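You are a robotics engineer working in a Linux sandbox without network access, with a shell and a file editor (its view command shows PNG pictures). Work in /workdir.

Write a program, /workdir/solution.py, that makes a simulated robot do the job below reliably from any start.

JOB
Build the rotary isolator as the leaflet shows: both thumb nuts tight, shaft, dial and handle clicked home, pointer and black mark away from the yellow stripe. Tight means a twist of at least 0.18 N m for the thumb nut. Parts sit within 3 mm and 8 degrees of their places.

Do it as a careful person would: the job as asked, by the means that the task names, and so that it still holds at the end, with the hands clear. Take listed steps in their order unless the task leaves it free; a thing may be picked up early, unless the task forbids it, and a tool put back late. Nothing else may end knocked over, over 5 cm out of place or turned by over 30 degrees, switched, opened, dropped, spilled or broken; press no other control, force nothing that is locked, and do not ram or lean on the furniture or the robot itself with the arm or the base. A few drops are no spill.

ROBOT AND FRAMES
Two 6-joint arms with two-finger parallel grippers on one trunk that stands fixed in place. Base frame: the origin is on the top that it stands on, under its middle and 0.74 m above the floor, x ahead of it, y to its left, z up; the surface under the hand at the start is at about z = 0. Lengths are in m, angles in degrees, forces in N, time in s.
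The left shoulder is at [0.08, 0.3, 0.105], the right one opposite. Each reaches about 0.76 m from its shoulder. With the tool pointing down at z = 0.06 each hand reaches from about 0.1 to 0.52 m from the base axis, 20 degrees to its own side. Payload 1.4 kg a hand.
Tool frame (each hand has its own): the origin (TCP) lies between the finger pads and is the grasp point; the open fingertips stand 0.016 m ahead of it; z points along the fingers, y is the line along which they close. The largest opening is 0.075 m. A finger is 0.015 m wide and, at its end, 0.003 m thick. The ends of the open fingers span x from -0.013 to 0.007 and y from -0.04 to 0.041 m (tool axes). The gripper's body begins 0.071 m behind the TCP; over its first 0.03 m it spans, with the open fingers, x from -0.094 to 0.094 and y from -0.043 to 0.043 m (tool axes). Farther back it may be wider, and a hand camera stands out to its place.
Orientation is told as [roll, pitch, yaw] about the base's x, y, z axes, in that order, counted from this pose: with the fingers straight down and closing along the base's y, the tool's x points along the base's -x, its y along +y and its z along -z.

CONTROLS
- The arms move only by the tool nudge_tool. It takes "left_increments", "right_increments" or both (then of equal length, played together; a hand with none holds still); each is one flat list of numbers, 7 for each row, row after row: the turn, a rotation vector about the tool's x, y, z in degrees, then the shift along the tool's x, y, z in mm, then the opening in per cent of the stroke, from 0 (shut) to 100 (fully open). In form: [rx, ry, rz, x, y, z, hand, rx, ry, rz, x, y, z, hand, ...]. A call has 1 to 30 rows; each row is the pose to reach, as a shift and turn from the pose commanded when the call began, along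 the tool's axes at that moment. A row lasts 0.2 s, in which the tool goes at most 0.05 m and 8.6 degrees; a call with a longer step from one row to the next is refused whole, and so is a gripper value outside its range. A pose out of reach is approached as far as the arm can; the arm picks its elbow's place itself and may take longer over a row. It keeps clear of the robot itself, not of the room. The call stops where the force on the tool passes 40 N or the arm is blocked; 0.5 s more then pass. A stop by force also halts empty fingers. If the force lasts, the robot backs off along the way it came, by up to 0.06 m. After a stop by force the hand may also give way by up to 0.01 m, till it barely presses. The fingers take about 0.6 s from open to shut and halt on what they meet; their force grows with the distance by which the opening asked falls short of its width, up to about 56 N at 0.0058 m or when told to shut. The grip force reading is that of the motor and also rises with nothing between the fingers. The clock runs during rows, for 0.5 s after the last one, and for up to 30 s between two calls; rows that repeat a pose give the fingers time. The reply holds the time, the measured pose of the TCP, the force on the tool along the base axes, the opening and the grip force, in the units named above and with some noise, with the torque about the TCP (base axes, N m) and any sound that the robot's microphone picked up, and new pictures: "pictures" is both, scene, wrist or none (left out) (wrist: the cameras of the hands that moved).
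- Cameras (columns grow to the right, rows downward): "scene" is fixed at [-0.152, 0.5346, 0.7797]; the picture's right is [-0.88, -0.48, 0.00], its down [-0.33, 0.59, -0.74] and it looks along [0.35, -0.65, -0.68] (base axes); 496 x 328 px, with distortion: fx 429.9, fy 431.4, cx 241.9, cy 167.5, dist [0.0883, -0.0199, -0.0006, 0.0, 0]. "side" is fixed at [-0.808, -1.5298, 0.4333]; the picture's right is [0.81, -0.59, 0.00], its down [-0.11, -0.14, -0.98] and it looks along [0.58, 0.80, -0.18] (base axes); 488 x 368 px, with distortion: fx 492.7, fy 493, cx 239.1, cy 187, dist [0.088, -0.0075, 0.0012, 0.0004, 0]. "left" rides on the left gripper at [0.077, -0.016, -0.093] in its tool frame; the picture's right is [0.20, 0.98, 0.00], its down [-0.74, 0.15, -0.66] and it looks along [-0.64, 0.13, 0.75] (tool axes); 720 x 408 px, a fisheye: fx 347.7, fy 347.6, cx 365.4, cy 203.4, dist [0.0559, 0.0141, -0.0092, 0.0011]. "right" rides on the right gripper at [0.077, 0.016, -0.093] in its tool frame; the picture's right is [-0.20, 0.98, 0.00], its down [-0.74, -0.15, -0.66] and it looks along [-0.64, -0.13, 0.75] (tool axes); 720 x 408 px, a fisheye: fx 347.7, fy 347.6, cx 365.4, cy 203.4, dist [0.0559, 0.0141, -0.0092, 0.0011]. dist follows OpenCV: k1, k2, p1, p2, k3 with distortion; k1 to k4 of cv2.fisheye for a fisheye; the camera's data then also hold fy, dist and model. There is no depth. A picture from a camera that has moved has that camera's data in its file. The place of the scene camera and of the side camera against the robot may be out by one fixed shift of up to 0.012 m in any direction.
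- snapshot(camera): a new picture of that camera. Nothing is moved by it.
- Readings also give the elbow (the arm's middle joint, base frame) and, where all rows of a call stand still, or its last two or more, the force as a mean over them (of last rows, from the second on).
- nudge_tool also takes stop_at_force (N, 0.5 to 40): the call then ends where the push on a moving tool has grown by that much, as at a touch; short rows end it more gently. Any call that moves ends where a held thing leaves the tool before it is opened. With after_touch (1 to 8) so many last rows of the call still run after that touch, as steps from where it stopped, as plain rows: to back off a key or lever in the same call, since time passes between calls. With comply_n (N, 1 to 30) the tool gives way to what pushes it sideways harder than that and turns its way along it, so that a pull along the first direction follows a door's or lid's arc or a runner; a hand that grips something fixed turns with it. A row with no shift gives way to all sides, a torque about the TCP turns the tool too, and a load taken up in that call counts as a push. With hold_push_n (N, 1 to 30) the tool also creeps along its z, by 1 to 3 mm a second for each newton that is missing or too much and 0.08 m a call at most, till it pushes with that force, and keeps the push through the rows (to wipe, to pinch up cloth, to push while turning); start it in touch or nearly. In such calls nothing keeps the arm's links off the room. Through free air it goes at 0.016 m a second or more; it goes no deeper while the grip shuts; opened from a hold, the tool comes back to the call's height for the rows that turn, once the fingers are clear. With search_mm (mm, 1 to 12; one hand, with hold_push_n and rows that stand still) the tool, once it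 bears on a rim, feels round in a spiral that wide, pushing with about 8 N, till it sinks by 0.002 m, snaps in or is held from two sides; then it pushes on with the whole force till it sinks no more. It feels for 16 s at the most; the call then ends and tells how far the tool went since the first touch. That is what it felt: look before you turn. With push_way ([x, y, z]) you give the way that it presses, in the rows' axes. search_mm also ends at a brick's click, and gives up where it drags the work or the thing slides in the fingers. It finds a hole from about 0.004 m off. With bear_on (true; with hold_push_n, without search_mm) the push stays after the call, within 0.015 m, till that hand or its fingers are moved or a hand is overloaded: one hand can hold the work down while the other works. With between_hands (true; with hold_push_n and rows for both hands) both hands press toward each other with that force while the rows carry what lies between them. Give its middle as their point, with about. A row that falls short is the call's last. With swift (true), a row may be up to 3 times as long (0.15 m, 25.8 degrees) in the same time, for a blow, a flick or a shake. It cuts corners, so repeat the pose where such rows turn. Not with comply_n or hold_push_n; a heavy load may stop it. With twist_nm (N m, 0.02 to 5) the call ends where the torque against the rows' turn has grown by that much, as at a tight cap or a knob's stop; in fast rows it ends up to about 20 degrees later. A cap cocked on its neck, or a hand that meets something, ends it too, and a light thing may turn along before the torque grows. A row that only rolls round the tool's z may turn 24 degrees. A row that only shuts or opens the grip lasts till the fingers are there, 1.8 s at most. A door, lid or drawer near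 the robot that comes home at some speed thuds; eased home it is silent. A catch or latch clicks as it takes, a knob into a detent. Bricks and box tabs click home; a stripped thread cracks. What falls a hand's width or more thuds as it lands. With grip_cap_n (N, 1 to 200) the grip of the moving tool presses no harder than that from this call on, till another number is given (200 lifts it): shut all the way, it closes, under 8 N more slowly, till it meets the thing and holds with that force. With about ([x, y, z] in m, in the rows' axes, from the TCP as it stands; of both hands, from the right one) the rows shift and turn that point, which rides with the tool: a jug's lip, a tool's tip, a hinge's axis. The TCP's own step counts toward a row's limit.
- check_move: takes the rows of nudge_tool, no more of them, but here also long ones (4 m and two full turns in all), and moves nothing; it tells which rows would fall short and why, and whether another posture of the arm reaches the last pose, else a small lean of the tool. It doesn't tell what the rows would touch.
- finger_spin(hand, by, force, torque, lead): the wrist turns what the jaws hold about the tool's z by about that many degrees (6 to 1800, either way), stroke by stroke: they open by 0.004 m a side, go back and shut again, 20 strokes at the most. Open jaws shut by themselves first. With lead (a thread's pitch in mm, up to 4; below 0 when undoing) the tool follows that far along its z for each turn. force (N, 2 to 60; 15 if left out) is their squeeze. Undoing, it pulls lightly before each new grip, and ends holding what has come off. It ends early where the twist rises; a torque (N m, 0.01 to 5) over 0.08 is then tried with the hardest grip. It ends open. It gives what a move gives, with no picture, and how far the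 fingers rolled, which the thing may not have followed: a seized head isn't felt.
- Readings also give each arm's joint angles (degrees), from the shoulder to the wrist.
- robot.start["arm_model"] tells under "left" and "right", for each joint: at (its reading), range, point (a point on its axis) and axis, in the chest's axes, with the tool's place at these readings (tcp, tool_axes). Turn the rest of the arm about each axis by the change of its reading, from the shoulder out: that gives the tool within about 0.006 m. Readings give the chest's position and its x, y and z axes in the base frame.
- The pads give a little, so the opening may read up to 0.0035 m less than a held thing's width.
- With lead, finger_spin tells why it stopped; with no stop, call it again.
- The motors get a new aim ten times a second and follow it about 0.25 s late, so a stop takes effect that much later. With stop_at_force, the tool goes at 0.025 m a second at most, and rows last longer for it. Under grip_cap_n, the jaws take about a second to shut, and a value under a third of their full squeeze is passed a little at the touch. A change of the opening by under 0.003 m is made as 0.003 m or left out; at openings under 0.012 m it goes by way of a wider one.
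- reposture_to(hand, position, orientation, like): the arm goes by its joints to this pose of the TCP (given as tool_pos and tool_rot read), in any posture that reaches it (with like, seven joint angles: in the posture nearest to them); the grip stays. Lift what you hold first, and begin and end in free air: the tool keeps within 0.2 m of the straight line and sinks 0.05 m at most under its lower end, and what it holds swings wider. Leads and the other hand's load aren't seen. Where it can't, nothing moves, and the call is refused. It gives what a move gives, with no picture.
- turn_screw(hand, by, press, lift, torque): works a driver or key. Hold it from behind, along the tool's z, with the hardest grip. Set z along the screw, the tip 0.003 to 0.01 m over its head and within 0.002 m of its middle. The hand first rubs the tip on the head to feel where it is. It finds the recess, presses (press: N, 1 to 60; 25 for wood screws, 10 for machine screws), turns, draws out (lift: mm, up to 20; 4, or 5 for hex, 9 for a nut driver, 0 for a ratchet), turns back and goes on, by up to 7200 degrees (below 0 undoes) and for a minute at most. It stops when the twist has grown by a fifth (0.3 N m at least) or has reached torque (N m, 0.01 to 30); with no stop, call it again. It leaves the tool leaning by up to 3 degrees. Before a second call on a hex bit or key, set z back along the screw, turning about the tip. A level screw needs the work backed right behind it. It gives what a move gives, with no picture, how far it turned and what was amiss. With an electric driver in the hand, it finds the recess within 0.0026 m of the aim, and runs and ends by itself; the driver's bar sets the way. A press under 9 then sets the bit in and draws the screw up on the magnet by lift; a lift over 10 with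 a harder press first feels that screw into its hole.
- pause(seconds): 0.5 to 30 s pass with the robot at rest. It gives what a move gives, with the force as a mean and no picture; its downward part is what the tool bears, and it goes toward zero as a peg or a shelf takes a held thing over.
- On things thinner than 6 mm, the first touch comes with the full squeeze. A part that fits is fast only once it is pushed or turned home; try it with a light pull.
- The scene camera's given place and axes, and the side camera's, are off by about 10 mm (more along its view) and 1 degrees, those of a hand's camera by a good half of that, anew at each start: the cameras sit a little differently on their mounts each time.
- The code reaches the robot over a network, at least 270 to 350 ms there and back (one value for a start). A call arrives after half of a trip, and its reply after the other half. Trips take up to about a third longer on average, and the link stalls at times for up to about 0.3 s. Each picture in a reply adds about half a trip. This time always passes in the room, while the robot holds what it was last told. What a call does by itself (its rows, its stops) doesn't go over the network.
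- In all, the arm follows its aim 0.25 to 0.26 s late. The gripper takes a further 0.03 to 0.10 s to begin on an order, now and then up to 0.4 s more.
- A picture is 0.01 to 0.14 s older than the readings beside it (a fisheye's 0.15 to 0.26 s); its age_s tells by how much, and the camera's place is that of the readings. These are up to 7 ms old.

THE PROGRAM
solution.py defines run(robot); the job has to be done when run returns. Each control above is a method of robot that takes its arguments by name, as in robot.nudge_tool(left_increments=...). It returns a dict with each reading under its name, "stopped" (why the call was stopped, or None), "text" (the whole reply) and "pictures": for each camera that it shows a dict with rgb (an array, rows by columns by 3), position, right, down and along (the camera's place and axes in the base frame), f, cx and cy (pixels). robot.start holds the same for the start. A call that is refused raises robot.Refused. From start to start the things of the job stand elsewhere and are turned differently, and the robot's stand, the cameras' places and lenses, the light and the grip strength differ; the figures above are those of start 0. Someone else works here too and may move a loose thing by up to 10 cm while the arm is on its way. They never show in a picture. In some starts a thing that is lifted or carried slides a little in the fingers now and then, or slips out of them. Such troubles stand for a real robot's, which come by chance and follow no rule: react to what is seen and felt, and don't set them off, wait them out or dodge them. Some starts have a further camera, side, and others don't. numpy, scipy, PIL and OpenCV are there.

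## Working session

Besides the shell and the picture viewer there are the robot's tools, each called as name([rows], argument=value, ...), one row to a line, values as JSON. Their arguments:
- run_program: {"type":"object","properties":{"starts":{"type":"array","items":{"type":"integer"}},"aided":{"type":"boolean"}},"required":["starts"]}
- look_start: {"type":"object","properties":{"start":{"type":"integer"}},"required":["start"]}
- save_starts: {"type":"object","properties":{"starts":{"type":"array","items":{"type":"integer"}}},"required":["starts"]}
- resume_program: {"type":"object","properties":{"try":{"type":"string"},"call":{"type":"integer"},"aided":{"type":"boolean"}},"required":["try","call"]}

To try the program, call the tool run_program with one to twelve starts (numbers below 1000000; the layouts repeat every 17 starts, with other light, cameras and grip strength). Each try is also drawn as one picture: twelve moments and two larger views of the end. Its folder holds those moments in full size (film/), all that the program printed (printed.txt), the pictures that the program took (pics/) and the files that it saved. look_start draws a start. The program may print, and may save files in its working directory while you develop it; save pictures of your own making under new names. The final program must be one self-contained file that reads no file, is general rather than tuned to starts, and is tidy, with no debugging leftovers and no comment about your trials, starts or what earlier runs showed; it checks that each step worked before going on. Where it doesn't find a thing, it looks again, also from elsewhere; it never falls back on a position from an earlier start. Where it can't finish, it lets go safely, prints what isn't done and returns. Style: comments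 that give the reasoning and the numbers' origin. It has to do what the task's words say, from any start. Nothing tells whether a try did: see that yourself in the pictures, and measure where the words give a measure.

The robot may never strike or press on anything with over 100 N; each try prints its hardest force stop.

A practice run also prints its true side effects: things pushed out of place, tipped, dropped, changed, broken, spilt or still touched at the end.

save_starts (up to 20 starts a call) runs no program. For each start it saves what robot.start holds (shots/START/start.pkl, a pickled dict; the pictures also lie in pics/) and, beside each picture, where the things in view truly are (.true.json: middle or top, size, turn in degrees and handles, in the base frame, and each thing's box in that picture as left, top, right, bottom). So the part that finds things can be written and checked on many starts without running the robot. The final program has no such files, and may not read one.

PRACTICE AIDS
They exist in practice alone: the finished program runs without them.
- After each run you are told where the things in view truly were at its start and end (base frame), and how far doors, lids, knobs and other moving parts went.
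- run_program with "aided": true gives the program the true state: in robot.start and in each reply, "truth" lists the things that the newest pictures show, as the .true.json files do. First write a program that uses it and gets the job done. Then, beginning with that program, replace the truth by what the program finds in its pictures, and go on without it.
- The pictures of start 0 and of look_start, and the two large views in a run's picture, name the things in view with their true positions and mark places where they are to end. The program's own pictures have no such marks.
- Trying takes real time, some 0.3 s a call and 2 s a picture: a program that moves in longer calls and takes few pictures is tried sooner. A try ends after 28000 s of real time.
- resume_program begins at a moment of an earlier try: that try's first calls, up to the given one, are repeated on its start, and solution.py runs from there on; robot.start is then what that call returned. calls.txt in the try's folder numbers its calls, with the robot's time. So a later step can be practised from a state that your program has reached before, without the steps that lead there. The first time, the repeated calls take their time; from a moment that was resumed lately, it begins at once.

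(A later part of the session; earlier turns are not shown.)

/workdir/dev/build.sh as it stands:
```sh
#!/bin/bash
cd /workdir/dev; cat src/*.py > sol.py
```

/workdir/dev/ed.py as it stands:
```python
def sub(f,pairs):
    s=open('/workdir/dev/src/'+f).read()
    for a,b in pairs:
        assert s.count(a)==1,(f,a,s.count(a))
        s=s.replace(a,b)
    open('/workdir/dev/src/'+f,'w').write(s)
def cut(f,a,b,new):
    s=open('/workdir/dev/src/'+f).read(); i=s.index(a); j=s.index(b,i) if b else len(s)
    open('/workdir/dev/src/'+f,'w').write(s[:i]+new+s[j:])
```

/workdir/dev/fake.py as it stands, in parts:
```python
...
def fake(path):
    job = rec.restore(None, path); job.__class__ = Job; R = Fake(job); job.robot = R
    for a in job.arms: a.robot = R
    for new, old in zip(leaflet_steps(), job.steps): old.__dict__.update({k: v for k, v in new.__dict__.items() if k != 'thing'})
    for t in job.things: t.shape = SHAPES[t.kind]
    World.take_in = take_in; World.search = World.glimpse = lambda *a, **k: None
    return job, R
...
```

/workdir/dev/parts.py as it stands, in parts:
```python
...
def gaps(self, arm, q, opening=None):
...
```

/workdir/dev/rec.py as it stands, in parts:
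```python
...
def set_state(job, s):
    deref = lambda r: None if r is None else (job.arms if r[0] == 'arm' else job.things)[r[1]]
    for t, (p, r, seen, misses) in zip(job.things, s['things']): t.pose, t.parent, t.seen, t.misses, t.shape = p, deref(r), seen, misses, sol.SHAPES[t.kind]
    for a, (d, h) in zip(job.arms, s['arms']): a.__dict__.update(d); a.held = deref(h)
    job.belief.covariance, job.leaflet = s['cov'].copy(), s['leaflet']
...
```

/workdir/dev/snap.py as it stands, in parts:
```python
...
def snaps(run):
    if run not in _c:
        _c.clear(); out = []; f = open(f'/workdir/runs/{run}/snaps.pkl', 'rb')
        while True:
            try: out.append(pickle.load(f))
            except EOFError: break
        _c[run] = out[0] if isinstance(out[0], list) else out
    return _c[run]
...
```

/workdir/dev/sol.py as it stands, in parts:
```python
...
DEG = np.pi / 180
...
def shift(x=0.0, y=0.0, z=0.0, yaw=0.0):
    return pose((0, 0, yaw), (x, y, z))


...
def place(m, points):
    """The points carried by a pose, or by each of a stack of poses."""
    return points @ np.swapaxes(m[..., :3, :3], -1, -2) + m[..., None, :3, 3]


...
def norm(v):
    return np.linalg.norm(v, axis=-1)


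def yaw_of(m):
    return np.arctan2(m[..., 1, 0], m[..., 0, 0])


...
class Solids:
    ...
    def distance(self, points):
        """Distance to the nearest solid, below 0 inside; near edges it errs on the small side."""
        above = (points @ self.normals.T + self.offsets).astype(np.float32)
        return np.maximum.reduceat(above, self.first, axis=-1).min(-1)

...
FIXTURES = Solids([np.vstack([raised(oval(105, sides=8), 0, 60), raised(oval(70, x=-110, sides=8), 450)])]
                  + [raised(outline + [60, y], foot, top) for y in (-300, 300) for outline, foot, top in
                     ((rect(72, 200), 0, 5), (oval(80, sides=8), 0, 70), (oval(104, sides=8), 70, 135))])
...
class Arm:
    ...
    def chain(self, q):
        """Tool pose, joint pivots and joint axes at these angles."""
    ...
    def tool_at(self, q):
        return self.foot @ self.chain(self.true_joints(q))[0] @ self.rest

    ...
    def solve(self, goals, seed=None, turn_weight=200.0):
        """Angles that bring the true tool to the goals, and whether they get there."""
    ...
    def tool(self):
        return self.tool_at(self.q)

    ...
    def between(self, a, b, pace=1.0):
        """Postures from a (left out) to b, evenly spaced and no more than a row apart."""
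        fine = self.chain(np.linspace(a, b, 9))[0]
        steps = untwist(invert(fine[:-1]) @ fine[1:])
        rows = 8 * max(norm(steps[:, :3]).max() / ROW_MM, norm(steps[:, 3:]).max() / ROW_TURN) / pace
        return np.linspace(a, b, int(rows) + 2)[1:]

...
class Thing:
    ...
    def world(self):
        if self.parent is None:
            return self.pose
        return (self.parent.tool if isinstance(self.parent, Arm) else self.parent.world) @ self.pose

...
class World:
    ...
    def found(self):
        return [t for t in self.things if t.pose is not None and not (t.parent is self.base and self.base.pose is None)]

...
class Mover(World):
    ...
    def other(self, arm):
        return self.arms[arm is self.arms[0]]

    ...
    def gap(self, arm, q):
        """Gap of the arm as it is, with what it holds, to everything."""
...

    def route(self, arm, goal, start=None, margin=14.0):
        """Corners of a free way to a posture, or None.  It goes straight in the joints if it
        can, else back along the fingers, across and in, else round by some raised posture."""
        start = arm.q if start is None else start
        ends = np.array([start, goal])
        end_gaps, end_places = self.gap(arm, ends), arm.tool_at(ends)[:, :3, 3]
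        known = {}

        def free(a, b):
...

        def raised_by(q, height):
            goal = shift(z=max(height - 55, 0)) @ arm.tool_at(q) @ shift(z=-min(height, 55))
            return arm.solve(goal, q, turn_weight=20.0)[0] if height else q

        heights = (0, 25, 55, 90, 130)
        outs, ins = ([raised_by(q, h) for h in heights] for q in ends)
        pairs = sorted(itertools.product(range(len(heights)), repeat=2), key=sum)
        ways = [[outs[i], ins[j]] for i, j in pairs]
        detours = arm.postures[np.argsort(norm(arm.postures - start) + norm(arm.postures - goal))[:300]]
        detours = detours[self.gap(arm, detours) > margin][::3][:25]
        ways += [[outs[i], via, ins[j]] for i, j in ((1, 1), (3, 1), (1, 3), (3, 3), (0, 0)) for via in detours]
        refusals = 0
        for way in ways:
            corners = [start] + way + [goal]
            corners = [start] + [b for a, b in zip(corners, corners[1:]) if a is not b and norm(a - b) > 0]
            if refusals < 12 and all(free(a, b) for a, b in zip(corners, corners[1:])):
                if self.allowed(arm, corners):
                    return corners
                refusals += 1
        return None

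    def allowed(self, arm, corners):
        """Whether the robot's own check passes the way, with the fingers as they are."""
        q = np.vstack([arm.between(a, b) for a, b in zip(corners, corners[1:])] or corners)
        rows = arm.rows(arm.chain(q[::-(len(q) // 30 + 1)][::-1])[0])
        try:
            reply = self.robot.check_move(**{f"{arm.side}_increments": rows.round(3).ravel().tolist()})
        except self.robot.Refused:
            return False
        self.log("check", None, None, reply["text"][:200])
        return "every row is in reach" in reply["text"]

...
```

```bash
cd /workdir; cat dev/ed.py; cat dev/lg.sh dev/lg2.sh dev/fk.sh; ls runs | grep 037; cat dev/rec.py | head -70
```

```text
def sub(f,pairs):
    s=open('/workdir/dev/src/'+f).read()
    for a,b in pairs:
        assert s.count(a)==1,(f,a,s.count(a))
        s=s.replace(a,b)
    open('/workdir/dev/src/'+f,'w').write(s)
def cut(f,a,b,new):
    s=open('/workdir/dev/src/'+f).read(); i=s.index(a); j=s.index(b,i) if b else len(s)
    open('/workdir/dev/src/'+f,'w').write(s[:i]+new+s[j:])
#!/bin/bash
# the dev log without the lines about things lying about
grep -vE "^  [a-z ]+ [rl] m=|^PIC|^check|^settle|${2:-^zzz}" /workdir/runs/$1/dev.txt | uniq | cut -c1-150 | tail -${3:-90}
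#!/bin/bash
# lg2.sh RUN "from-regex" kinds-regex [lines]: the log from a line on, with the fits of these kinds only
grep -n -m1 -A3000 "$2" /workdir/runs/$1/dev.txt | sed -E 's/^[0-9]+[-:]//' | awk -v k="^  (new )?($3) " '/^check/ {next} /^  / && $0 !~ k {next} {print}' | uniq | cut -c1-${5:-140} | head -${4:-50}
#!/bin/bash
cd /workdir/dev; bash build.sh; export OMP_NUM_THREADS=1 OPENBLAS_NUM_THREADS=1
for r in ${@:-028_start30 028_start31 028_start32 028_start33 028_start34 028_start35 028_start36 027_start20 028_start38 028_start39 028_start40 028_start46 027_start24 027_start25 027_start26 027_start27 027_start28}; do echo $r/ck_e.pkl; done | timeout 570 xargs -P2 -n1 python fake.py 2>&1 | grep -vE '^    |^Traceback' | sed -E 's/(brown|black|grey |bridg|end p|handl|shaft|cam|nut|dial)://g; s#/ck_e.pkl##' | cut -c1-200 | uniq | head -40
037_start32
037_start35
037_start36
037_start43
037_start46
037_start48
037_start49
037_start50
037_start51
037_start55
037_start56
037_start57
import cv2, pickle, time, numpy as np, sol
class Rec:
    """records every call"""
    def __init__(s, r): s.r = r; s.start = r.start; s.Refused = r.Refused; s.base_calls = 0; s.log = [('start', {}, r.start)]
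    def __getattr__(s, n):
        def f(**kw):
            t = time.time(); o = getattr(s.r, n)(**kw); s.log.append((n, kw, {**o, 'pictures': None, 'wall': (t, time.time())}))
            h = [l for l in o['text'].split('\n') if l.startswith(('heard', 'stopped'))]
            if h: say('CALL', s.base_calls + len(s.log) - 1, o.get('clock'), ' | '.join(h)[:140])
            return o
        return f
    def save(s): pickle.dump(s.log, open('log.pkl', 'wb'))
OUT = [None]
def say(*a):
    if OUT[0] is None: OUT[0] = open('dev.txt', 'w')
    print(*a, file=OUT[0], flush=True)
def brief(t): return ' | '.join(l for l in t.split('\n') if not l.startswith(('left_', 'right_', 'chest', 'clock', 'right joints', 'left joints')))
def log(self, what, side, fit, *a, **k):
    f = lambda v: brief(v) if isinstance(v, str) else np.round(v, 2) if not isinstance(v, (bool, tuple, type(None))) else v
    if fit is None: say(what, side or '', *[f(v) for v in a]); return
    say(f'  {what:14s} {side[0]} m={fit.merit:.2f} e={fit.edge_merit:.2f} b={fit.body_merit:.2f} k={fit.mark_merit:.2f}',
        (f'n={len(fit.sight.edges)} r={np.linalg.norm(fit.view[:3,3]):.0f}' if fit.merit else ''), *[f(v) for v in a], *[f(v) for v in k.values()])
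sol.World.log = log
import os, sys, traceback
np.set_printoptions(linewidth=200, suppress=True, precision=2)
def checkpoint(job, name):
    R = job.robot; job.robot = None
    for a in job.arms: a.robot = None
    fits, job.fits = job.fits, {}
    n = getattr(R, 'base_calls', 0) + len(R.log) - 1
    g, job.glimpses = job.glimpses, []; pickle.dump((n, job), open(f'ck_{name}.pkl', 'wb')); job.glimpses = g; say('CHECKPOINT', name, n)
    job.robot, job.fits = R, fits
    for a in job.arms: a.robot = R
def restore(R, path):
    n, job = pickle.load(open(path, 'rb')); job.robot = R
    if R is not None: R.base_calls = n
    for t in job.things: t.__dict__.setdefault('tried', []); t.__dict__.setdefault('sought', False); t.__dict__.setdefault('grade', 1.0)
    for a in job.arms: a.robot = R; a.heard = ''; a.__dict__.setdefault('sure_looks', 8); a.__dict__.setdefault('force_looked', a.force)
    return job
# ---- state snapshots at each picture
SNAPS = []
ARM_KEYS = 'q errors rest mount opening width q_looked finger_fits'.split()
def state(job):
    ref = lambda p: None if p is None else ('arm', job.arms.index(p)) if p in job.arms else ('thing', job.things.index(p))
    return dict(things=[(t.pose, ref(t.parent), t.seen, t.misses) for t in job.things], cov=job.belief.covariance.astype(np.float64), leaflet=job.leaflet,
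                arms=[({k: getattr(a, k) for k in ARM_KEYS}, ref(a.held)) for a in job.arms])
def set_state(job, s):
    deref = lambda r: None if r is None else (job.arms if r[0] == 'arm' else job.things)[r[1]]
    for t, (p, r, seen, misses) in zip(job.things, s['things']): t.pose, t.parent, t.seen, t.misses, t.shape = p, deref(r), seen, misses, sol.SHAPES[t.kind]
    for a, (d, h) in zip(job.arms, s['arms']): a.__dict__.update(d); a.held = deref(h)
    job.belief.covariance, job.leaflet = s['cov'].copy(), s['leaflet']
def record_snaps():
    take_in = sol.World.take_in
    def f(self, arm, data):
        before = state(self); say(f'PIC {len(SNAPS)} call {self.robot.base_calls + len(self.robot.log) - 1}'); out = take_in(self, arm, data)
        d = dict(data); d['rgb'] = cv2.imencode('.png', data['rgb'])[1]
        with open('snaps.pkl', 'ab') as f: pickle.dump((self.arms.index(arm), d, before, state(self)), f)
        SNAPS.append(0); return out
    sol.World.take_in = f
```

```bash
cd /workdir; cat dev/src/b_shapes.py
```

```text
# --------------------------------------------------------------------------- shapes

class Solids:
    """A union of convex solids, each the hull of its corners."""

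    def __init__(self, corner_sets):
        self.corner_sets = [np.asarray(c, float) for c in corner_sets]
        planes = [np.unique(ConvexHull(c).equations.round(6), axis=0) for c in self.corner_sets]
        self.first = np.cumsum([0] + [len(p) for p in planes[:-1]])
        self.normals, self.offsets = np.vstack(planes)[:, :3], np.vstack(planes)[:, 3]
        self.corners = np.vstack(self.corner_sets)
        self.middle = (self.corners.min(0) + self.corners.max(0)) / 2
        self.radius = norm(self.corners - self.middle).max()

    def distance(self, points):
        """Distance to the nearest solid, below 0 inside; near edges it errs on the small side."""
        above = (points @ self.normals.T + self.offsets).astype(np.float32)
        return np.maximum.reduceat(above, self.first, axis=-1).min(-1)

    def hides(self, eye, points, grow=-0.1):
        """Whether the line from the eye to each point runs through a solid."""
        rate = (points - eye) @ self.normals.T
        rate[rate == 0] = 1e-12
        cut = (grow - self.offsets - self.normals @ eye) / rate
        enters = np.maximum.reduceat(np.where(rate < 0, cut, 0), self.first, axis=1)
        leaves = np.minimum.reduceat(np.where(rate > 0, cut, 1), self.first, axis=1)
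        return ((enters < leaves) & (enters < 1) & (leaves > 0)).any(1)


def rect(width, depth, x=0.0, y=0.0):
    return np.array([[-width, -depth], [width, -depth], [width, depth], [-width, depth]]) / 2 + [x, y]


def oval(width, depth=None, x=0.0, y=0.0, sides=16):
    a = np.arange(sides) * 2 * np.pi / sides
    return np.c_[np.cos(a) * width / 2 + x, np.sin(a) * (depth or width) / 2 + y]


def raised(outline, *heights):
    return np.vstack([np.c_[outline, np.full(len(outline), z)] for z in heights])


def outward(outline):
    side = np.roll(outline, -1, 0) - outline
    return np.c_[side[:, 1], -side[:, 0], np.zeros(len(side))] / norm(side)[:, None]


def inset(outline, points):
    """How far each point lies inside a convex outline, seen from above."""
    normals = outward(outline)[:, :2]
    return ((normals * outline).sum(1) - points[:, :2] @ normals.T).min(1)


def along(a, b, step):
    n = max(1, int(norm(b - a) / step + 0.437))
    return a + (np.arange(n)[:, None] + 0.5) / n * (b - a)


class Shape(Solids):
    """A part as upright prisms (outline, foot, top, colour) with flat marks (outline, height,
    colour) on their upper faces; a mark without colour is a hole.  It is sampled into edge
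    points, which a pose is fitted to, and into coloured skin points, which tell parts apart."""

    def __init__(self, prisms, marks=(), step=2.5, holes_below=()):
        super().__init__([raised(outline, foot, top) for outline, foot, top, _ in prisms])
        self.sample_edges(prisms, marks, holes_below, step)
        self.sample_skin(prisms, marks, holes_below, step)
        _, one_per_cell = np.unique((self.points / 4).round(), axis=0, return_index=True)
        self.hull_points = self.points[one_per_cell]
        self.top = self.corners[:, 2].max()
        wider = (self.corners[:, None, :2] + oval(16, sides=8)).reshape(-1, 2)
        wider = wider[ConvexHull(wider).vertices]
        self.ring = raised(np.vstack([along(a, b, 4) for a, b in zip(wider, np.roll(wider, 1, 0))]), 0)

    def sample_edges(self, prisms, marks, holes_below, step):
        lines = []                                  # from, to, the normals of the two faces
        for outline, foot, top, _ in prisms:
            low, high, normals = raised(outline, foot), raised(outline, top), outward(outline)
            for i in range(len(outline)):
                lines += [(high[i - 1], high[i], UP, normals[i - 1]),
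                          (low[i - 1], low[i], -UP, normals[i - 1]),
                          (low[i], high[i], normals[i - 1], normals[i])]
        for outline, z, side in [m[:2] + (UP,) for m in marks] + [h + (-UP,) for h in holes_below]:
            ring = raised(outline, z)
            lines += [(ring[i - 1], ring[i], side, side) for i in range(len(ring))]
        rows = [(p, (b - a) / norm(b - a), n1, n2) for a, b, n1, n2 in lines for p in along(a, b, step)]
        points, ways, n1, n2 = map(np.array, zip(*rows))
        # An edge of a prism is none of the part where a neighbour covers it or carries its face on.
        one, other, both = (self.distance(points + 0.1 * v) < 0 for v in (n1 - n2, n2 - n1, n1 + n2))
        keep = ~((one != other) & ~both | one & other & both) | (n1 == n2).all(1)
        self.points, self.ways, self.faces = points[keep], ways[keep], (n1[keep], n2[keep])
        self.rounded = ((n1 * n2).sum(1) > 0.8)[keep] & (np.abs(self.ways[:, 2]) > 0.5)

    def sample_skin(self, prisms, marks, holes_below, step):
        def fill(outline, z, pitch, margin):
            low, high = outline.min(0), outline.max(0)
            xs, ys = (along(low[k:k + 1], high[k:k + 1], pitch)[:, 0] for k in (0, 1))
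            grid = raised(np.array(list(itertools.product(xs, ys))), z)
            return grid[inset(outline, grid) > margin]

        patches = []                                # points, normal, colour, whether it is a mark
        for outline, foot, top, colour in prisms:
            patches += [(fill(outline, top, 2 * step, 0.7), UP, colour, False),
                        (fill(outline, foot, 2 * step, 0.7), -UP, colour, False)]
            heights = along(np.array([foot]), np.array([top]), 2 * step)[:, 0]
            for i, normal in enumerate(outward(outline)):
                side = along(outline[i], outline[(i + 1) % len(outline)], 2 * step)
                patches.append((raised(side, *heights), normal, colour, False))
        rows = []
        for points, normal, colour, _ in patches:
            bare = self.distance(points + 0.1 * normal) > 0
            for outline, z, *_ in list(marks) + list(holes_below):
                bare &= (points[:, 2] != z) | (inset(outline, points) < -0.7)
            rows += [(p, normal, colour, False) for p in points[bare]]
        for outline, z, colour in marks:
            if colour:
                pitch = max(1.5, np.ptp(outline, axis=0).prod() ** 0.5 / 4)
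                rows += [(p, UP, colour, True) for p in fill(outline, z, pitch, 0.6)]
        self.skin, self.skin_normals, self.skin_colours, self.marked = map(np.array, zip(*rows))

    def edges_seen_from(self, eye):
        """Edge points in view; the seams of a rounded side count only as its outline."""
        one, other = (((eye - self.points) * n).sum(1) > 0 for n in self.faces)
        index = np.flatnonzero(np.where(self.rounded, one != other, one | other))
        return index[~self.hides(eye, self.points[index])]

    def skin_seen_from(self, eye):
        sight = eye - self.skin
        index = np.flatnonzero((sight * self.skin_normals).sum(1) > 0.3 * norm(sight))
        return index[~self.hides(eye, self.skin[index])]


# Each part's origin is the middle of its foot; its -y side faces the yellow stripe when it is
# built in.  The sizes were measured in close pictures of the parts.
STUD_X, STUD_TOP, BLOCK_TOP = 38.0, 83.0, 16.0
DECK_HEIGHT, DECK_FLOOR, SLOT_Y = 16.0, 4.0, -20.0


def frame_walls(width, depth, wall, y, foot, top, colour):
    return ([(rect(width, wall, 0, y + s * (depth - wall) / 2), foot, top, colour) for s in (-1, 1)]
            + [(rect(wall, depth - 2 * wall, s * (width - wall) / 2, y), foot, top, colour) for s in (-1, 1)])


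def deck_shape(colour):
    blocks = [(rect(19, 56, s * 37.5), DECK_FLOOR, DECK_HEIGHT, colour) for s in (-1, 1)]
    holes = [oval(7.1, x=-STUD_X), oval(7.1, x=STUD_X), oval(12)]
    return Shape([(rect(94, 56), 0, DECK_FLOOR, colour)] + blocks
                 + frame_walls(40, 13.5, 1.5, SLOT_Y, DECK_FLOOR, DECK_FLOOR + 3, colour),
                 [(holes[0], DECK_HEIGHT, None), (holes[1], DECK_HEIGHT, None), (holes[2], DECK_FLOOR, None)]
                 + [(rect(7, 9, s * 24.5, SLOT_Y), DECK_FLOOR, "copper") for s in (-1, 1)],
                 holes_below=[(h, 0) for h in holes])


def plate_shape():
    holes = [oval(6.9, x=-STUD_X), oval(6.9, x=STUD_X), oval(11.8)]
    ribs = [(rect(44, 4, 0, s * 26), 5, 13, "white") for s in (-1, 1)]
    return Shape([(rect(94, 56), 0, 5, "white")] + ribs + frame_walls(30, 30, 2.5, 0, 5, 9.7, "white"),
                 [(h, 5, None) for h in holes], holes_below=[(h, 0) for h in holes])


SHAPES = {
    "base": Shape([(rect(140, 90), 0, 6, "blue"), (rect(94, 56), 6, BLOCK_TOP, "black")]
                  + [(oval(5.4, x=s * STUD_X), BLOCK_TOP, STUD_TOP, "steel") for s in (-1, 1)],
                  [(rect(26.8, 20.8), BLOCK_TOP, "black"), (rect(95, 10, 0, -37.2), 6, "yellow")], step=3),
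    "shaft": Shape([(rect(26, 20), 0, 6, "white"), (rect(7.6, 7.6), 6, 93.6, "steel")], step=2),
    "brown deck": deck_shape("brown"),
    "black deck": deck_shape("black"),
    "grey deck": deck_shape("grey"),
    "cam": Shape([(oval(19, 26, sides=28), 0, 11, "white")],
                 [(rect(8.4, 8.4), 11, None)] + [(rect(4, 5, 0, s * 9.4), 11, "red") for s in (-1, 1)],
                 step=1.3, holes_below=[(rect(8.4, 8.4), 0)]),
    "bridge": Shape([(rect(36, 8.9), 0, 8.9, "copper")],
                    [(oval(6, x=s * 13.4, sides=10), 8.9, "rivet") for s in (-1, 1)], step=1.3),
    "end plate": plate_shape(),
    "nut": Shape([(oval(26, sides=12), 3, 13, "black"), (oval(12, sides=12), 0, 3, "brass")],
                 [(oval(6.5), 13, None)], step=1.3),
    "dial": Shape([(rect(56, 56), 15.5, 24, "orange"), (rect(24, 24), 0, 15.5, "orange")],
                  [(oval(12), 24, None), (rect(8, 8, 0, 24), 24, "ink")], step=2),
    "handle": Shape([(oval(38, sides=32), 0, 12, "red"),
                     (np.array([[-6, -19], [6, -19], [6, 11.5], [0, 19.5], [-6, 11.5]]), 12, 29, "red")],
                    [(np.array([[-3.8, 4], [3.8, 4], [0, 18]]), 29, "white")], step=1.5),
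}

# The gripper in the tool's frame, from the robot's description and pictures of the hand.  A
# finger is a wedge that widens to -x and thickens outward; its y counts from its pad.
TIP_Z = 16.0
STROKE = 75.0
FINGER_SECTIONS = [raised(np.array([[back, pad], [front, pad], [front, outer], [back, outer]]), z)
                   for z, back, front, pad, outer in ((TIP_Z + 0.5, -7, 5.5, 0, 3), (-11, -30.5, 6, 0, 8),
                                                      (-35, -53, 6.3, 1, 18), (-50, -74, 6.5, 1.5, 24),
                                                      (-58, -94, 6.5, 1.5, 25), (-71, -94, 6.5, 1.5, 25))]
FINGER = Solids([np.vstack(pair) for pair in zip(FINGER_SECTIONS, FINGER_SECTIONS[1:])])
HAND_BODY = Solids([raised(rect(102, 86, -43), -101, -71),          # rails
                    raised(rect(80, 76, -43), -200, -101),          # motor
                    raised(rect(80, 40, 35), -135, -105),           # the camera's bracket
                    raised(rect(36, 68, 84), -122, -84)])           # the camera, of either hand


def wire(solids, step):
    """Points on the edges of four-sided solids."""
    pairs = [(i, (i + 1) % 4 + 4 * (i // 4)) for i in range(8)] + [(i, i + 4) for i in range(4)]
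    return np.vstack([solids.corners] + [along(c[i], c[j], step) for c in solids.corner_sets
                                         for i, j in pairs if norm(c[i] - c[j]) > step])


FINGER_POINTS, BODY_POINTS = np.unique(wire(FINGER, 11), axis=0), wire(HAND_BODY, 30)
# The robot's own fixtures: the camera pole at the origin, and each arm's plate and column.
FIXTURES = Solids([np.vstack([raised(oval(105, sides=8), 0, 60), raised(oval(70, x=-110, sides=8), 450)])]
                  + [raised(outline + [60, y], foot, top) for y in (-300, 300) for outline, foot, top in
                     ((rect(72, 200), 0, 5), (oval(80, sides=8), 0, 70), (oval(104, sides=8), 70, 135))])
# The leaflet is an A-frame 420 wide and 265 high that leans back by 193 from its front edge.
LEAFLET = Solids([[(x, y, z) for x in (-210, 210) for y, z in ((0, 0), (193, 0), (193, 265), (180, 265))]])


def hand_points(opening):
    finger = FINGER_POINTS + [0, opening / 2, 0]
    return np.vstack([finger, finger * [1, -1, 1], BODY_POINTS])


def hand_distance(points, opening):
    """Distance of points (tool frame) from the gripper."""
    folded = points.copy()
    folded[..., 1] = np.abs(points[..., 1]) - opening / 2
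    return np.minimum(FINGER.distance(folded), HAND_BODY.distance(points))


def fingers_hide(eye, points, opening, grow):
    """Whether a finger stands between the eye and each point (tool frame)."""
    root = [0, opening / 2, 0]
    return np.any([FINGER.hides(eye * side - root, points * side - root, grow)
                   for side in ([1, 1, 1], [1, -1, 1])], axis=0)
```

```bash
cd /workdir/dev; cat snap.py; grep -nE "TROUBLE|STEP|^move|^fetch|CHECKPOINT|^leave|CALL" ../runs/037_start46/dev.txt | cut -c1-150 | head -80
```

```text
"""snap.py RUN i,j,.. [crop x0,y0,x1,y1 (upright)] [scale] [n = no overlay]: pictures with the filter's outlines"""
import sys, pickle, glob, rec, mont, sol
from sol import *
_c = {}
def snaps(run):
    if run not in _c:
        _c.clear(); out = []; f = open(f'/workdir/runs/{run}/snaps.pkl', 'rb')
        while True:
            try: out.append(pickle.load(f))
            except EOFError: break
        _c[run] = out[0] if isinstance(out[0], list) else out
    return _c[run]
_job = []
def load(run, i, after=True):
    if not _job: _job.append(rec.restore(None, '/workdir/runs/011_start2/ck_1.pkl'))
    job = _job[0]; k, data, b, a = snaps(run)[i]
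    if data['rgb'].ndim < 3: data = {**data, 'rgb': cv2.imdecode(data['rgb'], 1)}
    rec.set_state(job, a if after else b); arm = job.arms[k]; arm.lens = Lens(data)
    return job, arm, data
def overlay(job, arm, data, crop, s, draw=True):
    x0, y0, x1, y1 = crop; im = cv2.resize(data['rgb'][::-1, ::-1][y0:y1, x0:x1], None, fx=s, fy=s, interpolation=cv2.INTER_CUBIC)
    class P: lens = arm.lens
    for t in job.found() if draw else []:
        view = job.expect(arm, t)[0]
        if view[2, 3] < 0: continue
        sight = Sight(P, t.shape, view, job.cover(arm, t), most=5000)
        if len(sight.edges):
            for u, v in ((arm.lens.size - 1 - sight.outline(view)[1] - [x0, y0] + .5) * s - .5):
                cv2.circle(im, (int(u * 8), int(v * 8)), 7, (255, 0, 255) if t.parent is arm else (0, 255, 255) if t.parent else (255, 255, 0), -1, cv2.LINE_AA, 3)
    return im
if __name__ == '__main__':
    a = sys.argv; crop = tuple(map(int, a[3].split(','))) if len(a) > 3 else (0, 0, 720, 408); s = float(a[4]) if len(a) > 4 else 1
    ims = [overlay(*load(a[1], int(i)), crop, s, len(a) < 6) for i in a[2].split(',')]
    mont.grid(ims, max(1, min(len(ims), 1500 // ims[0].shape[1]))); print(len(snaps(a[1])))
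5:STEP  survey 0
119:leave  [-44.55 -43.94 -42.38 -38.97 -37.51 -33.18 -33.18 -33.18 -29.11 -26.52 -20.29 -10.29  -0.29   9.71  19.71  29.71  39.71  49.71  59.71  69.7
120:CALL 13 51.0 stopped in row 20 (left hand): the arm was blocked; the commanded pose is now the measured one
121:TROUBLE  the left arm was stopped: stopped in row 20 (left hand): the arm was blocked; the commanded pose is now the measured one
122:STEP  survey 1
190:leave  [-43.35 -40.93 -37.91 -35.11 -33.68 -33.68 -32.66 -26.4  -22.35 -14.41  -4.41   5.59  15.59  25.59  35.59  45.59  55.59  65.59  75.59  85.5
191:CALL 29 101.0 stopped in row 15 (left hand): the arm was blocked; the commanded pose is now the measured one
192:TROUBLE  the left arm was stopped: stopped in row 15 (left hand): the arm was blocked; the commanded pose is now the measured one
193:STEP  survey 2
195:CALL 31 103.1 stopped in row 4 (left hand): the arm was blocked; the commanded pose is now the measured one
196:TROUBLE  the left arm was stopped: stopped in row 4 (left hand): the arm was blocked; the commanded pose is now the measured one
197:STEP  survey 3
199:CALL 33 105.6 stopped in row 5 (left hand): the force on the tool passed its limit at 40 N (the readings are from after the stop); the commanded p
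200:TROUBLE  the left arm was stopped: stopped in row 5 (left hand): the force on the tool passed its limit at 40 N (the readings are from after the s
201:STEP  survey 4
262:leave  [-40.12 -39.72 -34.89 -32.54 -32.54 -31.45 -31.45 -27.63 -19.    -9.     1.    11.    21.    31.    41.    51.    61.    71.    81.    91. 
309:CHECKPOINT e 68
310:STEP  shaft 0
311:fetch  shaft ((0.0, 90, 0, 0, 0, 0), np.float64(1.4))
395:CALL 97 270.7 heard: snap
414:CHECKPOINT 1 102
415:STEP  brown deck 0
416:fetch  brown deck ((37, 180, 0, 0, 0, 0), np.float64(1.6))
549:CHECKPOINT 2 143
550:STEP  cam 0
551:fetch  cam ((0.0, 270, 10, 0, 0, 0), np.float64(1.8))
661:CHECKPOINT 3 175
662:STEP  bridge 0
663:fetch  bridge ((0.0, 90, 30, 0, 0, 0), np.float64(2.8))
774:CHECKPOINT 4 203
775:STEP  black deck 0
786:fetch  black deck ((-37, 0, 10, 0, 0, 0), np.float64(2.0))
873:CHECKPOINT 5 246
874:STEP  cam 0
875:fetch  cam ((0.0, 90, 0, 0, 0, 0), np.float64(1.6))
980:CHECKPOINT 6 279
981:STEP  bridge 0
982:fetch  bridge ((0.0, 90, 10, 0, 0, 0), np.float64(2.0))
1098:CHECKPOINT 7 307
1099:STEP  grey deck 0
1100:fetch  grey deck ((37, 0, 0, 0, 0, 0), np.float64(6.4))
1117:TROUBLE  the right arm finds no free way
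1118:STEP  grey deck 1
1119:TROUBLE  the right arm finds no free way
1120:STEP  grey deck 2
1121:TROUBLE  the right arm finds no free way
1122:STEP  grey deck 3
1123:TROUBLE  the right arm finds no free way
1124:STEP  grey deck 4
1125:TROUBLE  the right arm finds no free way
1126:STEP  grey deck 5
1127:TROUBLE  the right arm finds no free way
1128:STEP  grey deck 6
1129:TROUBLE  the right arm finds no free way
1130:STEP  grey deck 7
1131:TROUBLE  the right arm finds no free way
1132:STEP  grey deck 8
1133:TROUBLE  the right arm finds no free way
1134:STEP  grey deck 9
1135:TROUBLE  the right arm finds no free way
1136:STEP  grey deck 10
1137:TROUBLE  the right arm finds no free way
1138:STEP  grey deck 11
1139:TROUBLE  the right arm finds no free way
1140:move  grey deck right (0, 0, 0, 0, 0, 0) 1.26 [154.  77.] -27.32
```

```bash
cd /workdir/dev; sed -n 1099,1118p ../runs/037_start46/dev.txt | cut -c1-170; sed -n 1138,1170p ../runs/037_start46/dev.txt | cut -c1-170; ls ../runs/037_start46; cat ../runs/037_start46/printed.txt | tail -5
```

```text
STEP  grey deck 0
fetch  grey deck ((37, 0, 0, 0, 0, 0), np.float64(6.4))
check  every row is in reach
check  every row is in reach
PIC 81 call 311
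  grey deck      r m=0.74 e=0.57 b=0.92 k=0.90 n=391 r=181 5.24 1.0
check  every row is in reach
settle  2.3 [-1.63 -1.15  2.41  0.15  0.43  0.39]
settle  0.47 [-0.26  0.2   0.76 -0.06  0.16 -0.11]
PIC 82 call 315
  grey deck      r m=0.73 e=0.56 b=0.92 k=0.86 n=394 r=165 7.67 1.0
settle  1.41 [ 0.24 -0.01 -3.37 -0.08 -0.18 -0.33]
settle  0.63 [-0.47 -0.05 -0.51 -0.19 -0.27 -0.13]
shut  55.3 57.5
PIC 83 call 319
slides  [0.75 0.7  0.7 ]
  grey deck      r m=0.71 e=0.58 b=0.87 k=0.78 n=358 r=155 3.05 0.93
held  [ -36.53   -0.02   21.95 -180.      0.03    0.76]
TROUBLE  the right arm finds no free way
STEP  grey deck 1
STEP  grey deck 11
TROUBLE  the right arm finds no free way
move  grey deck right (0, 0, 0, 0, 0, 0) 1.26 [154.  77.] -27.32
calls.txt
ck_1.pkl
ck_2.pkl
ck_3.pkl
ck_4.pkl
ck_5.pkl
ck_6.pkl
ck_7.pkl
ck_e.pkl
dev.txt
film
film.png
log.pkl
pics
printed.txt
snaps.pkl
solution.py
grey deck: the right arm finds no free way
grey deck: the right arm finds no free way
STOP 12 tries at the grey deck failed
The right hand is not put away: the right arm finds no free way
done 7 cpu 106 wall 1101 MB 277
```

```bash
cd /workdir/dev; bash build.sh; cat > t42.py <<'E'
import snap, fake, parts, rec, sol
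from sol import *
job, R = fake.fake('/workdir/runs/037_start46/ck_7.pkl')
rec.OUT[0]=open('/tmp/x.txt','w')
k, data, b, a = snap.snaps('037_start46')[83]
rec.set_state(job, a); arm = job.arms[k]
print(arm.side, arm.q/DEG, arm.held.kind, arm.tool[:3,3], 'other', job.other(arm).q/DEG, job.other(arm).park/DEG, job.other(arm).tool[:3,3])
print(parts.gaps(job, arm, arm.q), job.gap(arm, arm.q[None]))
for h in (25,55,90,130):
    goal = shift(z=max(h - 55, 0)) @ arm.tool @ shift(z=-min(h, 55)); q,ok = arm.solve(goal, arm.q, turn_weight=20.)
    print(h, ok, q/DEG, job.gap(arm,q[None]), parts.gaps(job, arm, q))
load = arm.held.shape, arm.held.pose
print(FIXTURES.distance(place(arm.tool@load[1], load[0].hull_points)).min())
for t in job.found(): print(t.kind, t.world[:3,3], yaw_of(t.world)/DEG, t.parent is not None)
print(job.leaflet[:3,3], yaw_of(job.leaflet)/DEG, job.fences)
E
python t42.py
```

```text
right [95.34 40.52 66.55 73.52 88.35 39.44] grey deck [-27.05 120.34  43.78] other [ -1.44 -15.84 119.42  80.75 130.87 -52.01] [ -1.92 -15.68 119.27  80.74 132.06 -52.24] [193.91 456.11 178.04]
{'own': [21], 'other': [10], 'fence hand': [315], 'leaf hand': [181], 'fence limb': [295], 'leaf limb': [178], 'things': [30]} [9.85]
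25 True [95.27 40.17 61.46 78.94 88.35 39.37] [8.98] {'own': [15], 'other': [9], 'fence hand': [315], 'leaf hand': [182], 'fence limb': [295], 'leaf limb': [187], 'things': [30]}
55 True [95.19 40.76 53.62 86.19 88.35 39.29] [7.28] {'own': [8], 'other': [7], 'fence hand': [315], 'leaf hand': [184], 'fence limb': [295], 'leaf limb': [203], 'things': [30]}
90 False [95.07 41.46 44.37 86.5  88.26 39.3 ] [0.84] {'own': [20], 'other': [1], 'fence hand': [296], 'leaf hand': [199], 'fence limb': [291], 'leaf limb': [218], 'things': [30]}
130 False [94.91 43.11 32.57 86.5  88.12 39.31] [-2.5] {'own': [35], 'other': [-3], 'fence hand': [278], 'leaf hand': [213], 'fence limb': [290], 'leaf limb': [237], 'things': [30]}
16.767317
base [ 314.17 -164.63    1.09] -44.26160613799814 False
shaft [ 314.33 -164.63   10.55] 134.9947425065145 True
brown deck [ 313.8  -164.66   15.61] -43.81310188841163 True
black deck [ 314.43 -165.15   31.91] -44.980444637418636 True
grey deck [ -4.56 149.25  21.99] -128.06166193094592 True
end plate [410.94 -86.34   0.42] 126.25481574005359 False
dial [ 445.38 -225.86   -0.37] -30.494013996733695 False
handle [ 589.55 -416.32   -0.02] 13.420078883821684 False
cam [ 313.88 -164.86   19.92] -43.39394630722182 True
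cam [ 313.74 -164.78   36.2 ] 136.88334015736442 True
cam [ 181.61 -310.09    0.1 ] 165.25913101846433 False
bridge [ 299.56 -179.45   20.07] 135.17765785499284 True
bridge [ 374.93 -482.43    0.  ] 71.90152039701233 False
bridge [ 300.12 -179.37   36.37] 135.801605379999 True
nut [ 380.68 -309.28   -0.36] 6.5945984788463745 False
nut [ 605.56 -276.26   -0.26] 6.859979007794187 False
[442. -40.   0.] -43.99999999999999 [[   1.     -0.   -799.  ]
 [  -0.     -1.   -769.  ]
 [   0.66   -0.75 -884.35]
 [   0.      1.   -551.  ]
 [   0.77    0.63 -566.84]
 [   0.73    0.68 -548.99]
 [   0.78   -0.62 -890.66]
 [   0.73   -0.68 -876.68]
 [   0.71   -0.71 -875.4 ]
 [   0.72   -0.69 -875.25]
 [   0.6     0.8  -577.  ]
 [   0.36    0.93 -588.94]]
```

View /workdir/runs/037_start46/film.png

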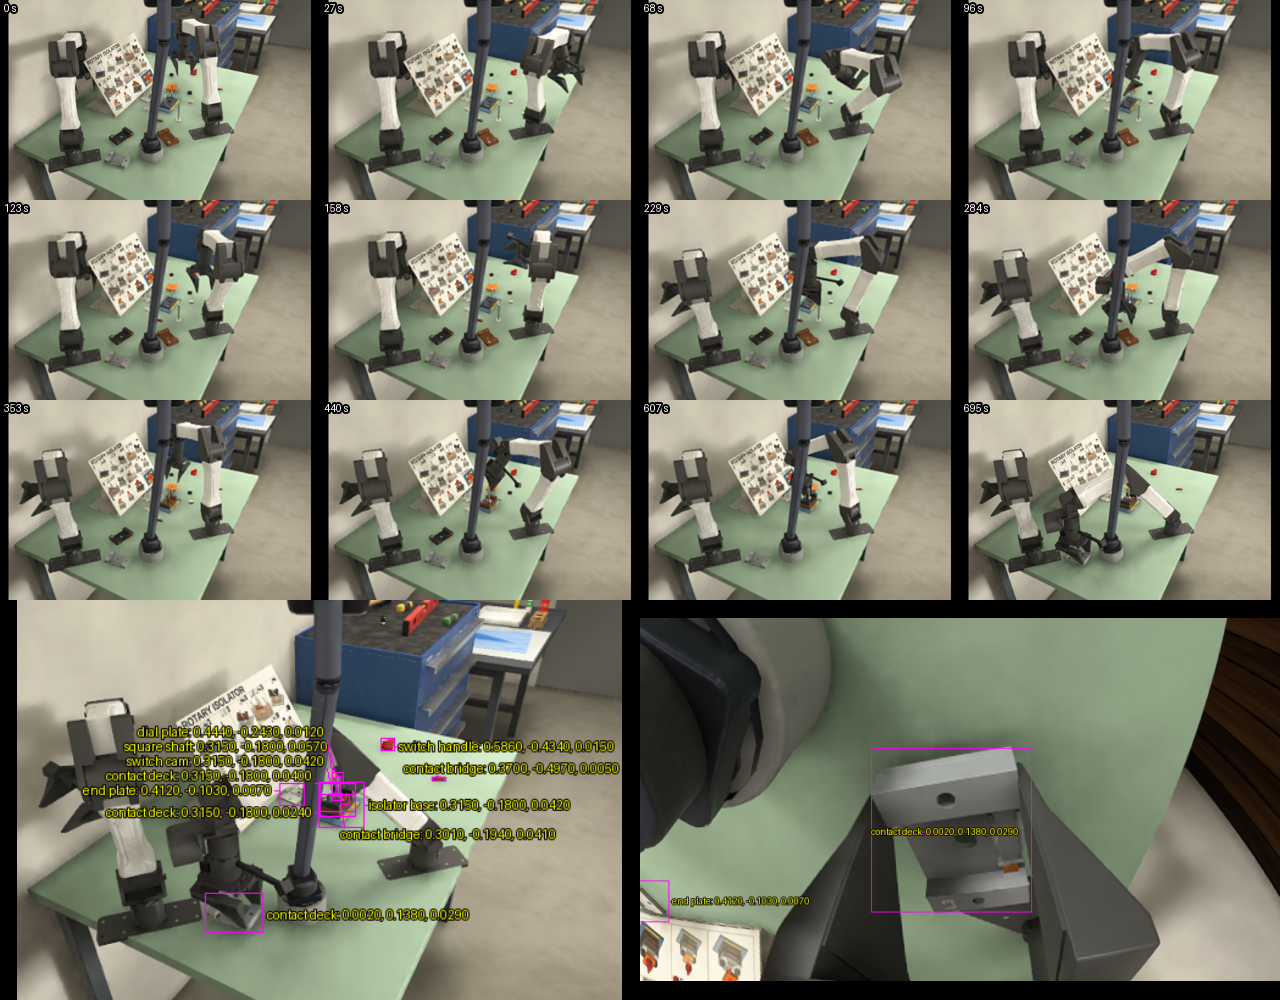

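```bash
cd /workdir/dev; cp -r src src_037; for r in ../runs/03[3-7]_*; do awk -v r=$(basename $r) '/^CHECKPOINT/{ck=$2} /^PIC/{p=$2} /TROUBLE.*no free way/{print r, ck, p}' $r/dev.txt; done | uniq -c; sed -n 1,75p src/e_world.py
```

```text
      3 036_start41 3 46
      1 036_start43 e 12
      1 036_start43 1 27
     12 036_start43 7 102
     12 037_start46 7 83
      3 037_start49 4 55


# --------------------------------------------------------------------------- what is where

class Belief:
    """A Kalman filter over the arms' errors and the things' poses.  The values stay with their
    owners; a pose is corrected by a twist in its own frame."""

    def __init__(self):
        self.covariance, self.slots = np.zeros((0, 0)), {}

    def add(self, owner, name, spread):
        size = len(self.covariance)
        self.slots[owner, name] = np.arange(size, size + len(spread))
        self.covariance = np.pad(self.covariance, (0, len(spread)))
        self.loosen(owner, name, np.diag(spread ** 2))

    def loosen(self, owner, name, more, keep=1.0):
        """Keep this share of what ties a value down, and add to its uncertainty."""
        slots = self.slots[owner, name]
        self.covariance[slots] *= keep
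        self.covariance[:, slots] *= keep
        self.covariance[np.ix_(slots, slots)] += more

    def turn(self, owner, name, by):
        """Tell a pose's uncertainty anew after its frame has been turned."""
        slots, change = self.slots[owner, name], adjoint(invert(by))
        self.covariance[slots] = change @ self.covariance[slots]
        self.covariance[:, slots] = self.covariance[:, slots] @ change.T

    def rates(self, parts):
        """A measurement's dependence on all values, from its dependence on some."""
        out = np.zeros((6, len(self.covariance)))
        for key, block in parts.items():
            out[:, self.slots[key]] = block
        return out

    def spread_of(self, rates):
        return rates @ self.covariance @ rates.T

    def surprise(self, rates, offset, noise):
        return offset @ np.linalg.solve(self.spread_of(rates) + noise, offset)

    def correct(self, rates, offset, noise):
        gain = np.linalg.solve(self.spread_of(rates) + noise, rates @ self.covariance).T
        self.covariance -= gain @ rates @ self.covariance
        self.covariance = (self.covariance + self.covariance.T) / 2
        change = gain @ offset
        for (owner, name), slots in self.slots.items():
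            value = getattr(owner, name)
            if value is not None:
                setattr(owner, name, value + change[slots] if value.ndim == 1 else value @ twist(change[slots]))


class Thing:
    """A part or an obstacle.  Its pose counts from its parent: the table (None), the arm that
    holds it, or the base that it is built onto.  A thing not found has no pose."""

    def __init__(self, kind, shape, at=None):
        self.kind, self.shape, self.pose = kind, shape, at
        self.parent, self.seen, self.misses, self.tried, self.sought = None, 0, 0, [], False
        self.last = np.zeros(3)                 # where it was before it went missing
        self.grade = 1.0                        # of the last fit that was believed

    @property
    def world(self):
        if self.parent is None:
            return self.pose
        return (self.parent.tool if isinstance(self.parent, Arm) else self.parent.world) @ self.pose

    @property
    def middle(self):
        return place(self.world, self.shape.middle[None])[0]

awk: fatal: cannot open file `../runs/033_start46/dev.txt' for reading: No such file or directory
```

```bash
cd /workdir/dev; cat > /tmp/e1.py <<'E'
import sys; sys.path.insert(0,'/workdir/dev')
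from ed import *
cut('f_moves.py', '    def route(self', '        def raised_by', '''    def route(self, arm, goal, margin=14.0, search=0):
        """Corners of a free way to a posture, or None.  It goes straight in the joints if it
        can, else back along the fingers, across and in, else round by some raised posture; at
        last it is sought at random, for `search` rounds."""
        start, known = arm.q, {}
        ends = np.array([start, goal])
        end_gaps, end_places = self.gap(arm, ends), arm.tool_at(ends)[:, :3, 3]

        def spare(q):
            # Near either end the way may be as narrow as it is there.
            away = norm(arm.tool_at(q)[:, None, :3, 3] - end_places)
            needed = end_gaps - 1.5 + 0.1 * np.maximum(away - 30, 0) + np.clip(-end_gaps, 0, 0.4 * away)
            return self.gap(arm, q) - np.minimum(needed.min(1), margin)

        def free(a, b):
            key = a.tobytes() + b.tobytes()
            if key not in known:
                q = arm.between(a, b, pace=0.4)
                known[key] = all(spare(q[k::3]).min() >= 0 for k in range(min(3, len(q))))
            return known[key]

''')
sub('f_moves.py', [('''        for way in ways:
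            corners = [start] + way + [goal]''', '''        for way in itertools.chain(ways, self.grown_ways(arm, ends, spare, free, search)):
            corners = [start] + way + [goal]'''),
('''    def allowed(self, arm, corners):''', '''    def grown_ways(self, arm, ends, spare, free, rounds):
        """Grow a tree of short free steps from each end; where they meet, cut the corners."""
        trees = [[ends[0]]], [[ends[1]]]
        for turn in range(rounds):
            tree, other = trees[turn % 2], trees[1 - turn % 2]
            aim = self.random.choice(arm.postures) if turn % 4 > 1 else other[-1][-1]
            branch = min(tree, key=lambda some: norm(some[-1] - aim))
            tips = np.clip(branch[-1] + self.random.normal(0, 5 * DEG, (40, 6)), arm.low, arm.high)
            room = spare(tips)
            tip = tips[np.argmax(np.where(room < 0, -99, np.minimum(room, 8) / 60 - norm(tips - aim)))]
            if free(branch[-1], tip):
                tree.append(branch + [tip])
                meets = min(other, key=lambda some: norm(some[-1] - tip))
                if free(tip, meets[-1]):
                    way, i = (tree[-1] + meets[::-1])[::1 - 2 * (turn % 2)], 0
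                    while i < len(way) - 2:
                        i += 1
                        del way[i:next((j for j in range(len(way) - 1, i, -1) if free(way[i - 1], way[j])), i)]
                    yield way[1:-1]

    def allowed(self, arm, corners):''')])
E
python /tmp/e1.py; grep -n "route(" src/*.py; bash build.sh; cat > t42.py <<'E'
import snap, fake, parts, rec, sol, time, sys
from sol import *
rec.OUT[0]=open('/tmp/x.txt','w')
for run, ck, pic in (('037_start46',7,83),('037_start49',4,55),('036_start41',3,46),('036_start43',7,102),('036_start43',1,27)):
    job, R = fake.fake(f'/workdir/runs/{run}/ck_{ck}.pkl')
    k, data, b, a = snap.snaps(run)[pic]
    rec.set_state(job, a); arm = job.arms[k]
    for x in job.arms: x.read = x.aim = x.chain(x.q)[0]
    print(run, arm.side, arm.q/DEG, arm.held and arm.held.kind, arm.tool[:3,3], job.gap(arm, arm.q[None]))
    for margin, search in ((14,0),(14,300),(7,0),(7,300)):
        t=time.time(); c = job.route(arm, arm.park, margin, search); print('  ', margin, search, c and len(c), round(time.time()-t,1), c and job.gap(arm, np.vstack([arm.between(a,b,.4) for a,b in zip(c,c[1:])])).min())
E
OMP_NUM_THREADS=1 python t42.py
```

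```text
src/f_moves.py:138:    def route(self, arm, goal, margin=14.0, search=0):
src/f_moves.py:211:    def follow_route(self, arm, corners, look=False, **options):
src/f_moves.py:233:            corners = self.route(arm, arm.park)
src/f_moves.py:235:                self.follow_route(arm, corners)
src/f_moves.py:265:                corners = self.route(arm, arm.postures[i])
src/f_moves.py:267:                    return self.follow_route(arm, corners, look=True), sharpness(arm.postures[i:i + 1])[0] > 0
src/g_hands.py:146:        corners = self.route(arm, q) if reached else None
src/g_hands.py:149:            corners = self.route(arm, q)
src/g_hands.py:152:        return self.follow_route(arm, corners, look=True, **options)
037_start46 right [95.34 40.52 66.55 73.52 88.35 39.44] grey deck [-27.05 120.34  43.78] [9.85]
   14 0 None 0.9 None
   14 300 5 1.8 9.456129811864557
   7 0 None 1.0 None
   7 300 3 1.1 8.450616098976099
037_start49 left [ 16.91  15.55 103.39  60.67  90.65  82.4 ] None [358.91 172.64  53.94] [21.28]
   14 0 2 0.2 24.900447845458984
   14 300 2 0.1 24.900447845458984
   7 0 2 0.1 24.900447845458984
   7 300 2 0.1 24.900447845458984
036_start41 right [27.73  7.05 94.03 75.29 86.18 29.3 ] None [ 289.64 -128.45  137.22] [16.81]
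   14 0 2 0.2 17.11029815673828
   14 300 2 0.2 17.11029815673828
   7 0 2 0.2 17.11029815673828
   7 300 2 0.2 17.11029815673828
036_start43 right [ 35.75  -9.34 115.1   58.68 101.77  37.93] None [ 287.51 -142.97  118.43] [16.1]
   14 0 3 0.2 15.869525909423828
   14 300 3 0.2 15.869525909423828
   7 0 3 0.2 15.869525909423828
   7 300 3 0.2 15.869525909423828
036_start43 right [42.54 30.77 81.46 68.5  98.9  85.12] None [355.57  -6.78  49.64] [-0.26]
   14 0 2 0.2 12.253111838426378
   14 300 2 0.2 12.253111838426378
   7 0 2 0.2 12.253111838426378
   7 300 2 0.2 12.253111838426378
```

```bash
cd /workdir/dev; awk '/^CHECKPOINT 4/{f=1} f&&!/^  /{print} /^CHECKPOINT 5/{exit}' ../runs/037_start49/dev.txt | grep -v ^settle | uniq -c | cut -c1-210 | head -50
```

```text
      1 CHECKPOINT 4 191
      1 STEP  black deck 0
      1 fetch  black deck
      1 move  black deck left (-37, 0, 0, 0, 0, 0) 5.22 [349. 143.] -112.0
      2 check  every row is in reach
      1 PIC 51 call 195
      1 check  every row is in reach
      1 PIC 52 call 198
      1 shut  55.4 54.7
      1 PIC 53 call 202
      1 slides  [0.75 0.7  0.7 ]
      1 held  [ 36.56  -0.19  21.06 179.48  -0.89  -1.02]
      1 check  every row is in reach
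      1 PIC 54 call 204
      1 held  [ 36.62  -0.2   20.92 179.46  -1.05  -1.34]
      1 sink  [-1.54 -1.95  1.37] [0.1 0.3 4.7] None
      1 held  [ 36.62  -0.2   20.92 179.46  -1.05  -1.34]
      1 sink  [-1.83 -2.45  0.87] [0.7 1.3 5.1] None
      1 held  [ 36.62  -0.2   20.92 179.46  -1.05  -1.34]
      1 PIC 55 call 210
      1 fetch  black deck ((-37, 0, 45, 0, 0, 0), np.float64(4.0))
      1 check  every row is in reach
      1 TROUBLE  the right arm finds no free way
      1 STEP  black deck 1
      1 fetch  black deck ((-37, 0, 45, 0, 0, 0), np.float64(7.5))
      1 TROUBLE  the right arm finds no free way
      1 STEP  black deck 2
      1 fetch  black deck ((-37, 0, 45, 0, 0, 0), np.float64(11.0))
      1 TROUBLE  the right arm finds no free way
      1 STEP  black deck 3
      1 move  black deck left (-37, 0, 0, 0, 0, 0) 3.15 [256. 110.] -143.08
      1 check  every row is in reach
      1 PIC 56 call 214
      1 check  every row is in reach
      1 PIC 57 call 217
      1 shut  55.4 55.0
      1 PIC 58 call 221
      1 slides  [0.79 0.74 0.74]
      1 held  [ 37.19   0.45  20.65 179.57   0.51  -1.65]
      1 check  every row is in reach
      1 PIC 59 call 223
      1 held  [ 37.18   0.44  20.58 179.36   0.47  -1.63]
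      1 sink  [-1.38 -0.89  2.09] [-0.1  1.7  3.6] None
      1 held  [ 37.18   0.44  20.58 179.36   0.47  -1.63]
      1 sink  [-2.06 -0.99  1.5 ] [1.7 1.4 4.4] None
      1 held  [ 37.18   0.44  20.58 179.36   0.47  -1.63]
      1 sink  [-3.04 -1.2   0.71] [ 2.6 -0.2 11.6] None
      1 held  [ 37.18   0.44  20.58 179.36   0.47  -1.63]
      1 PIC 60 call 230
      1 fetch  black deck ((-37, 0, 30, 0, 0, 0), np.float64(2.2))
```

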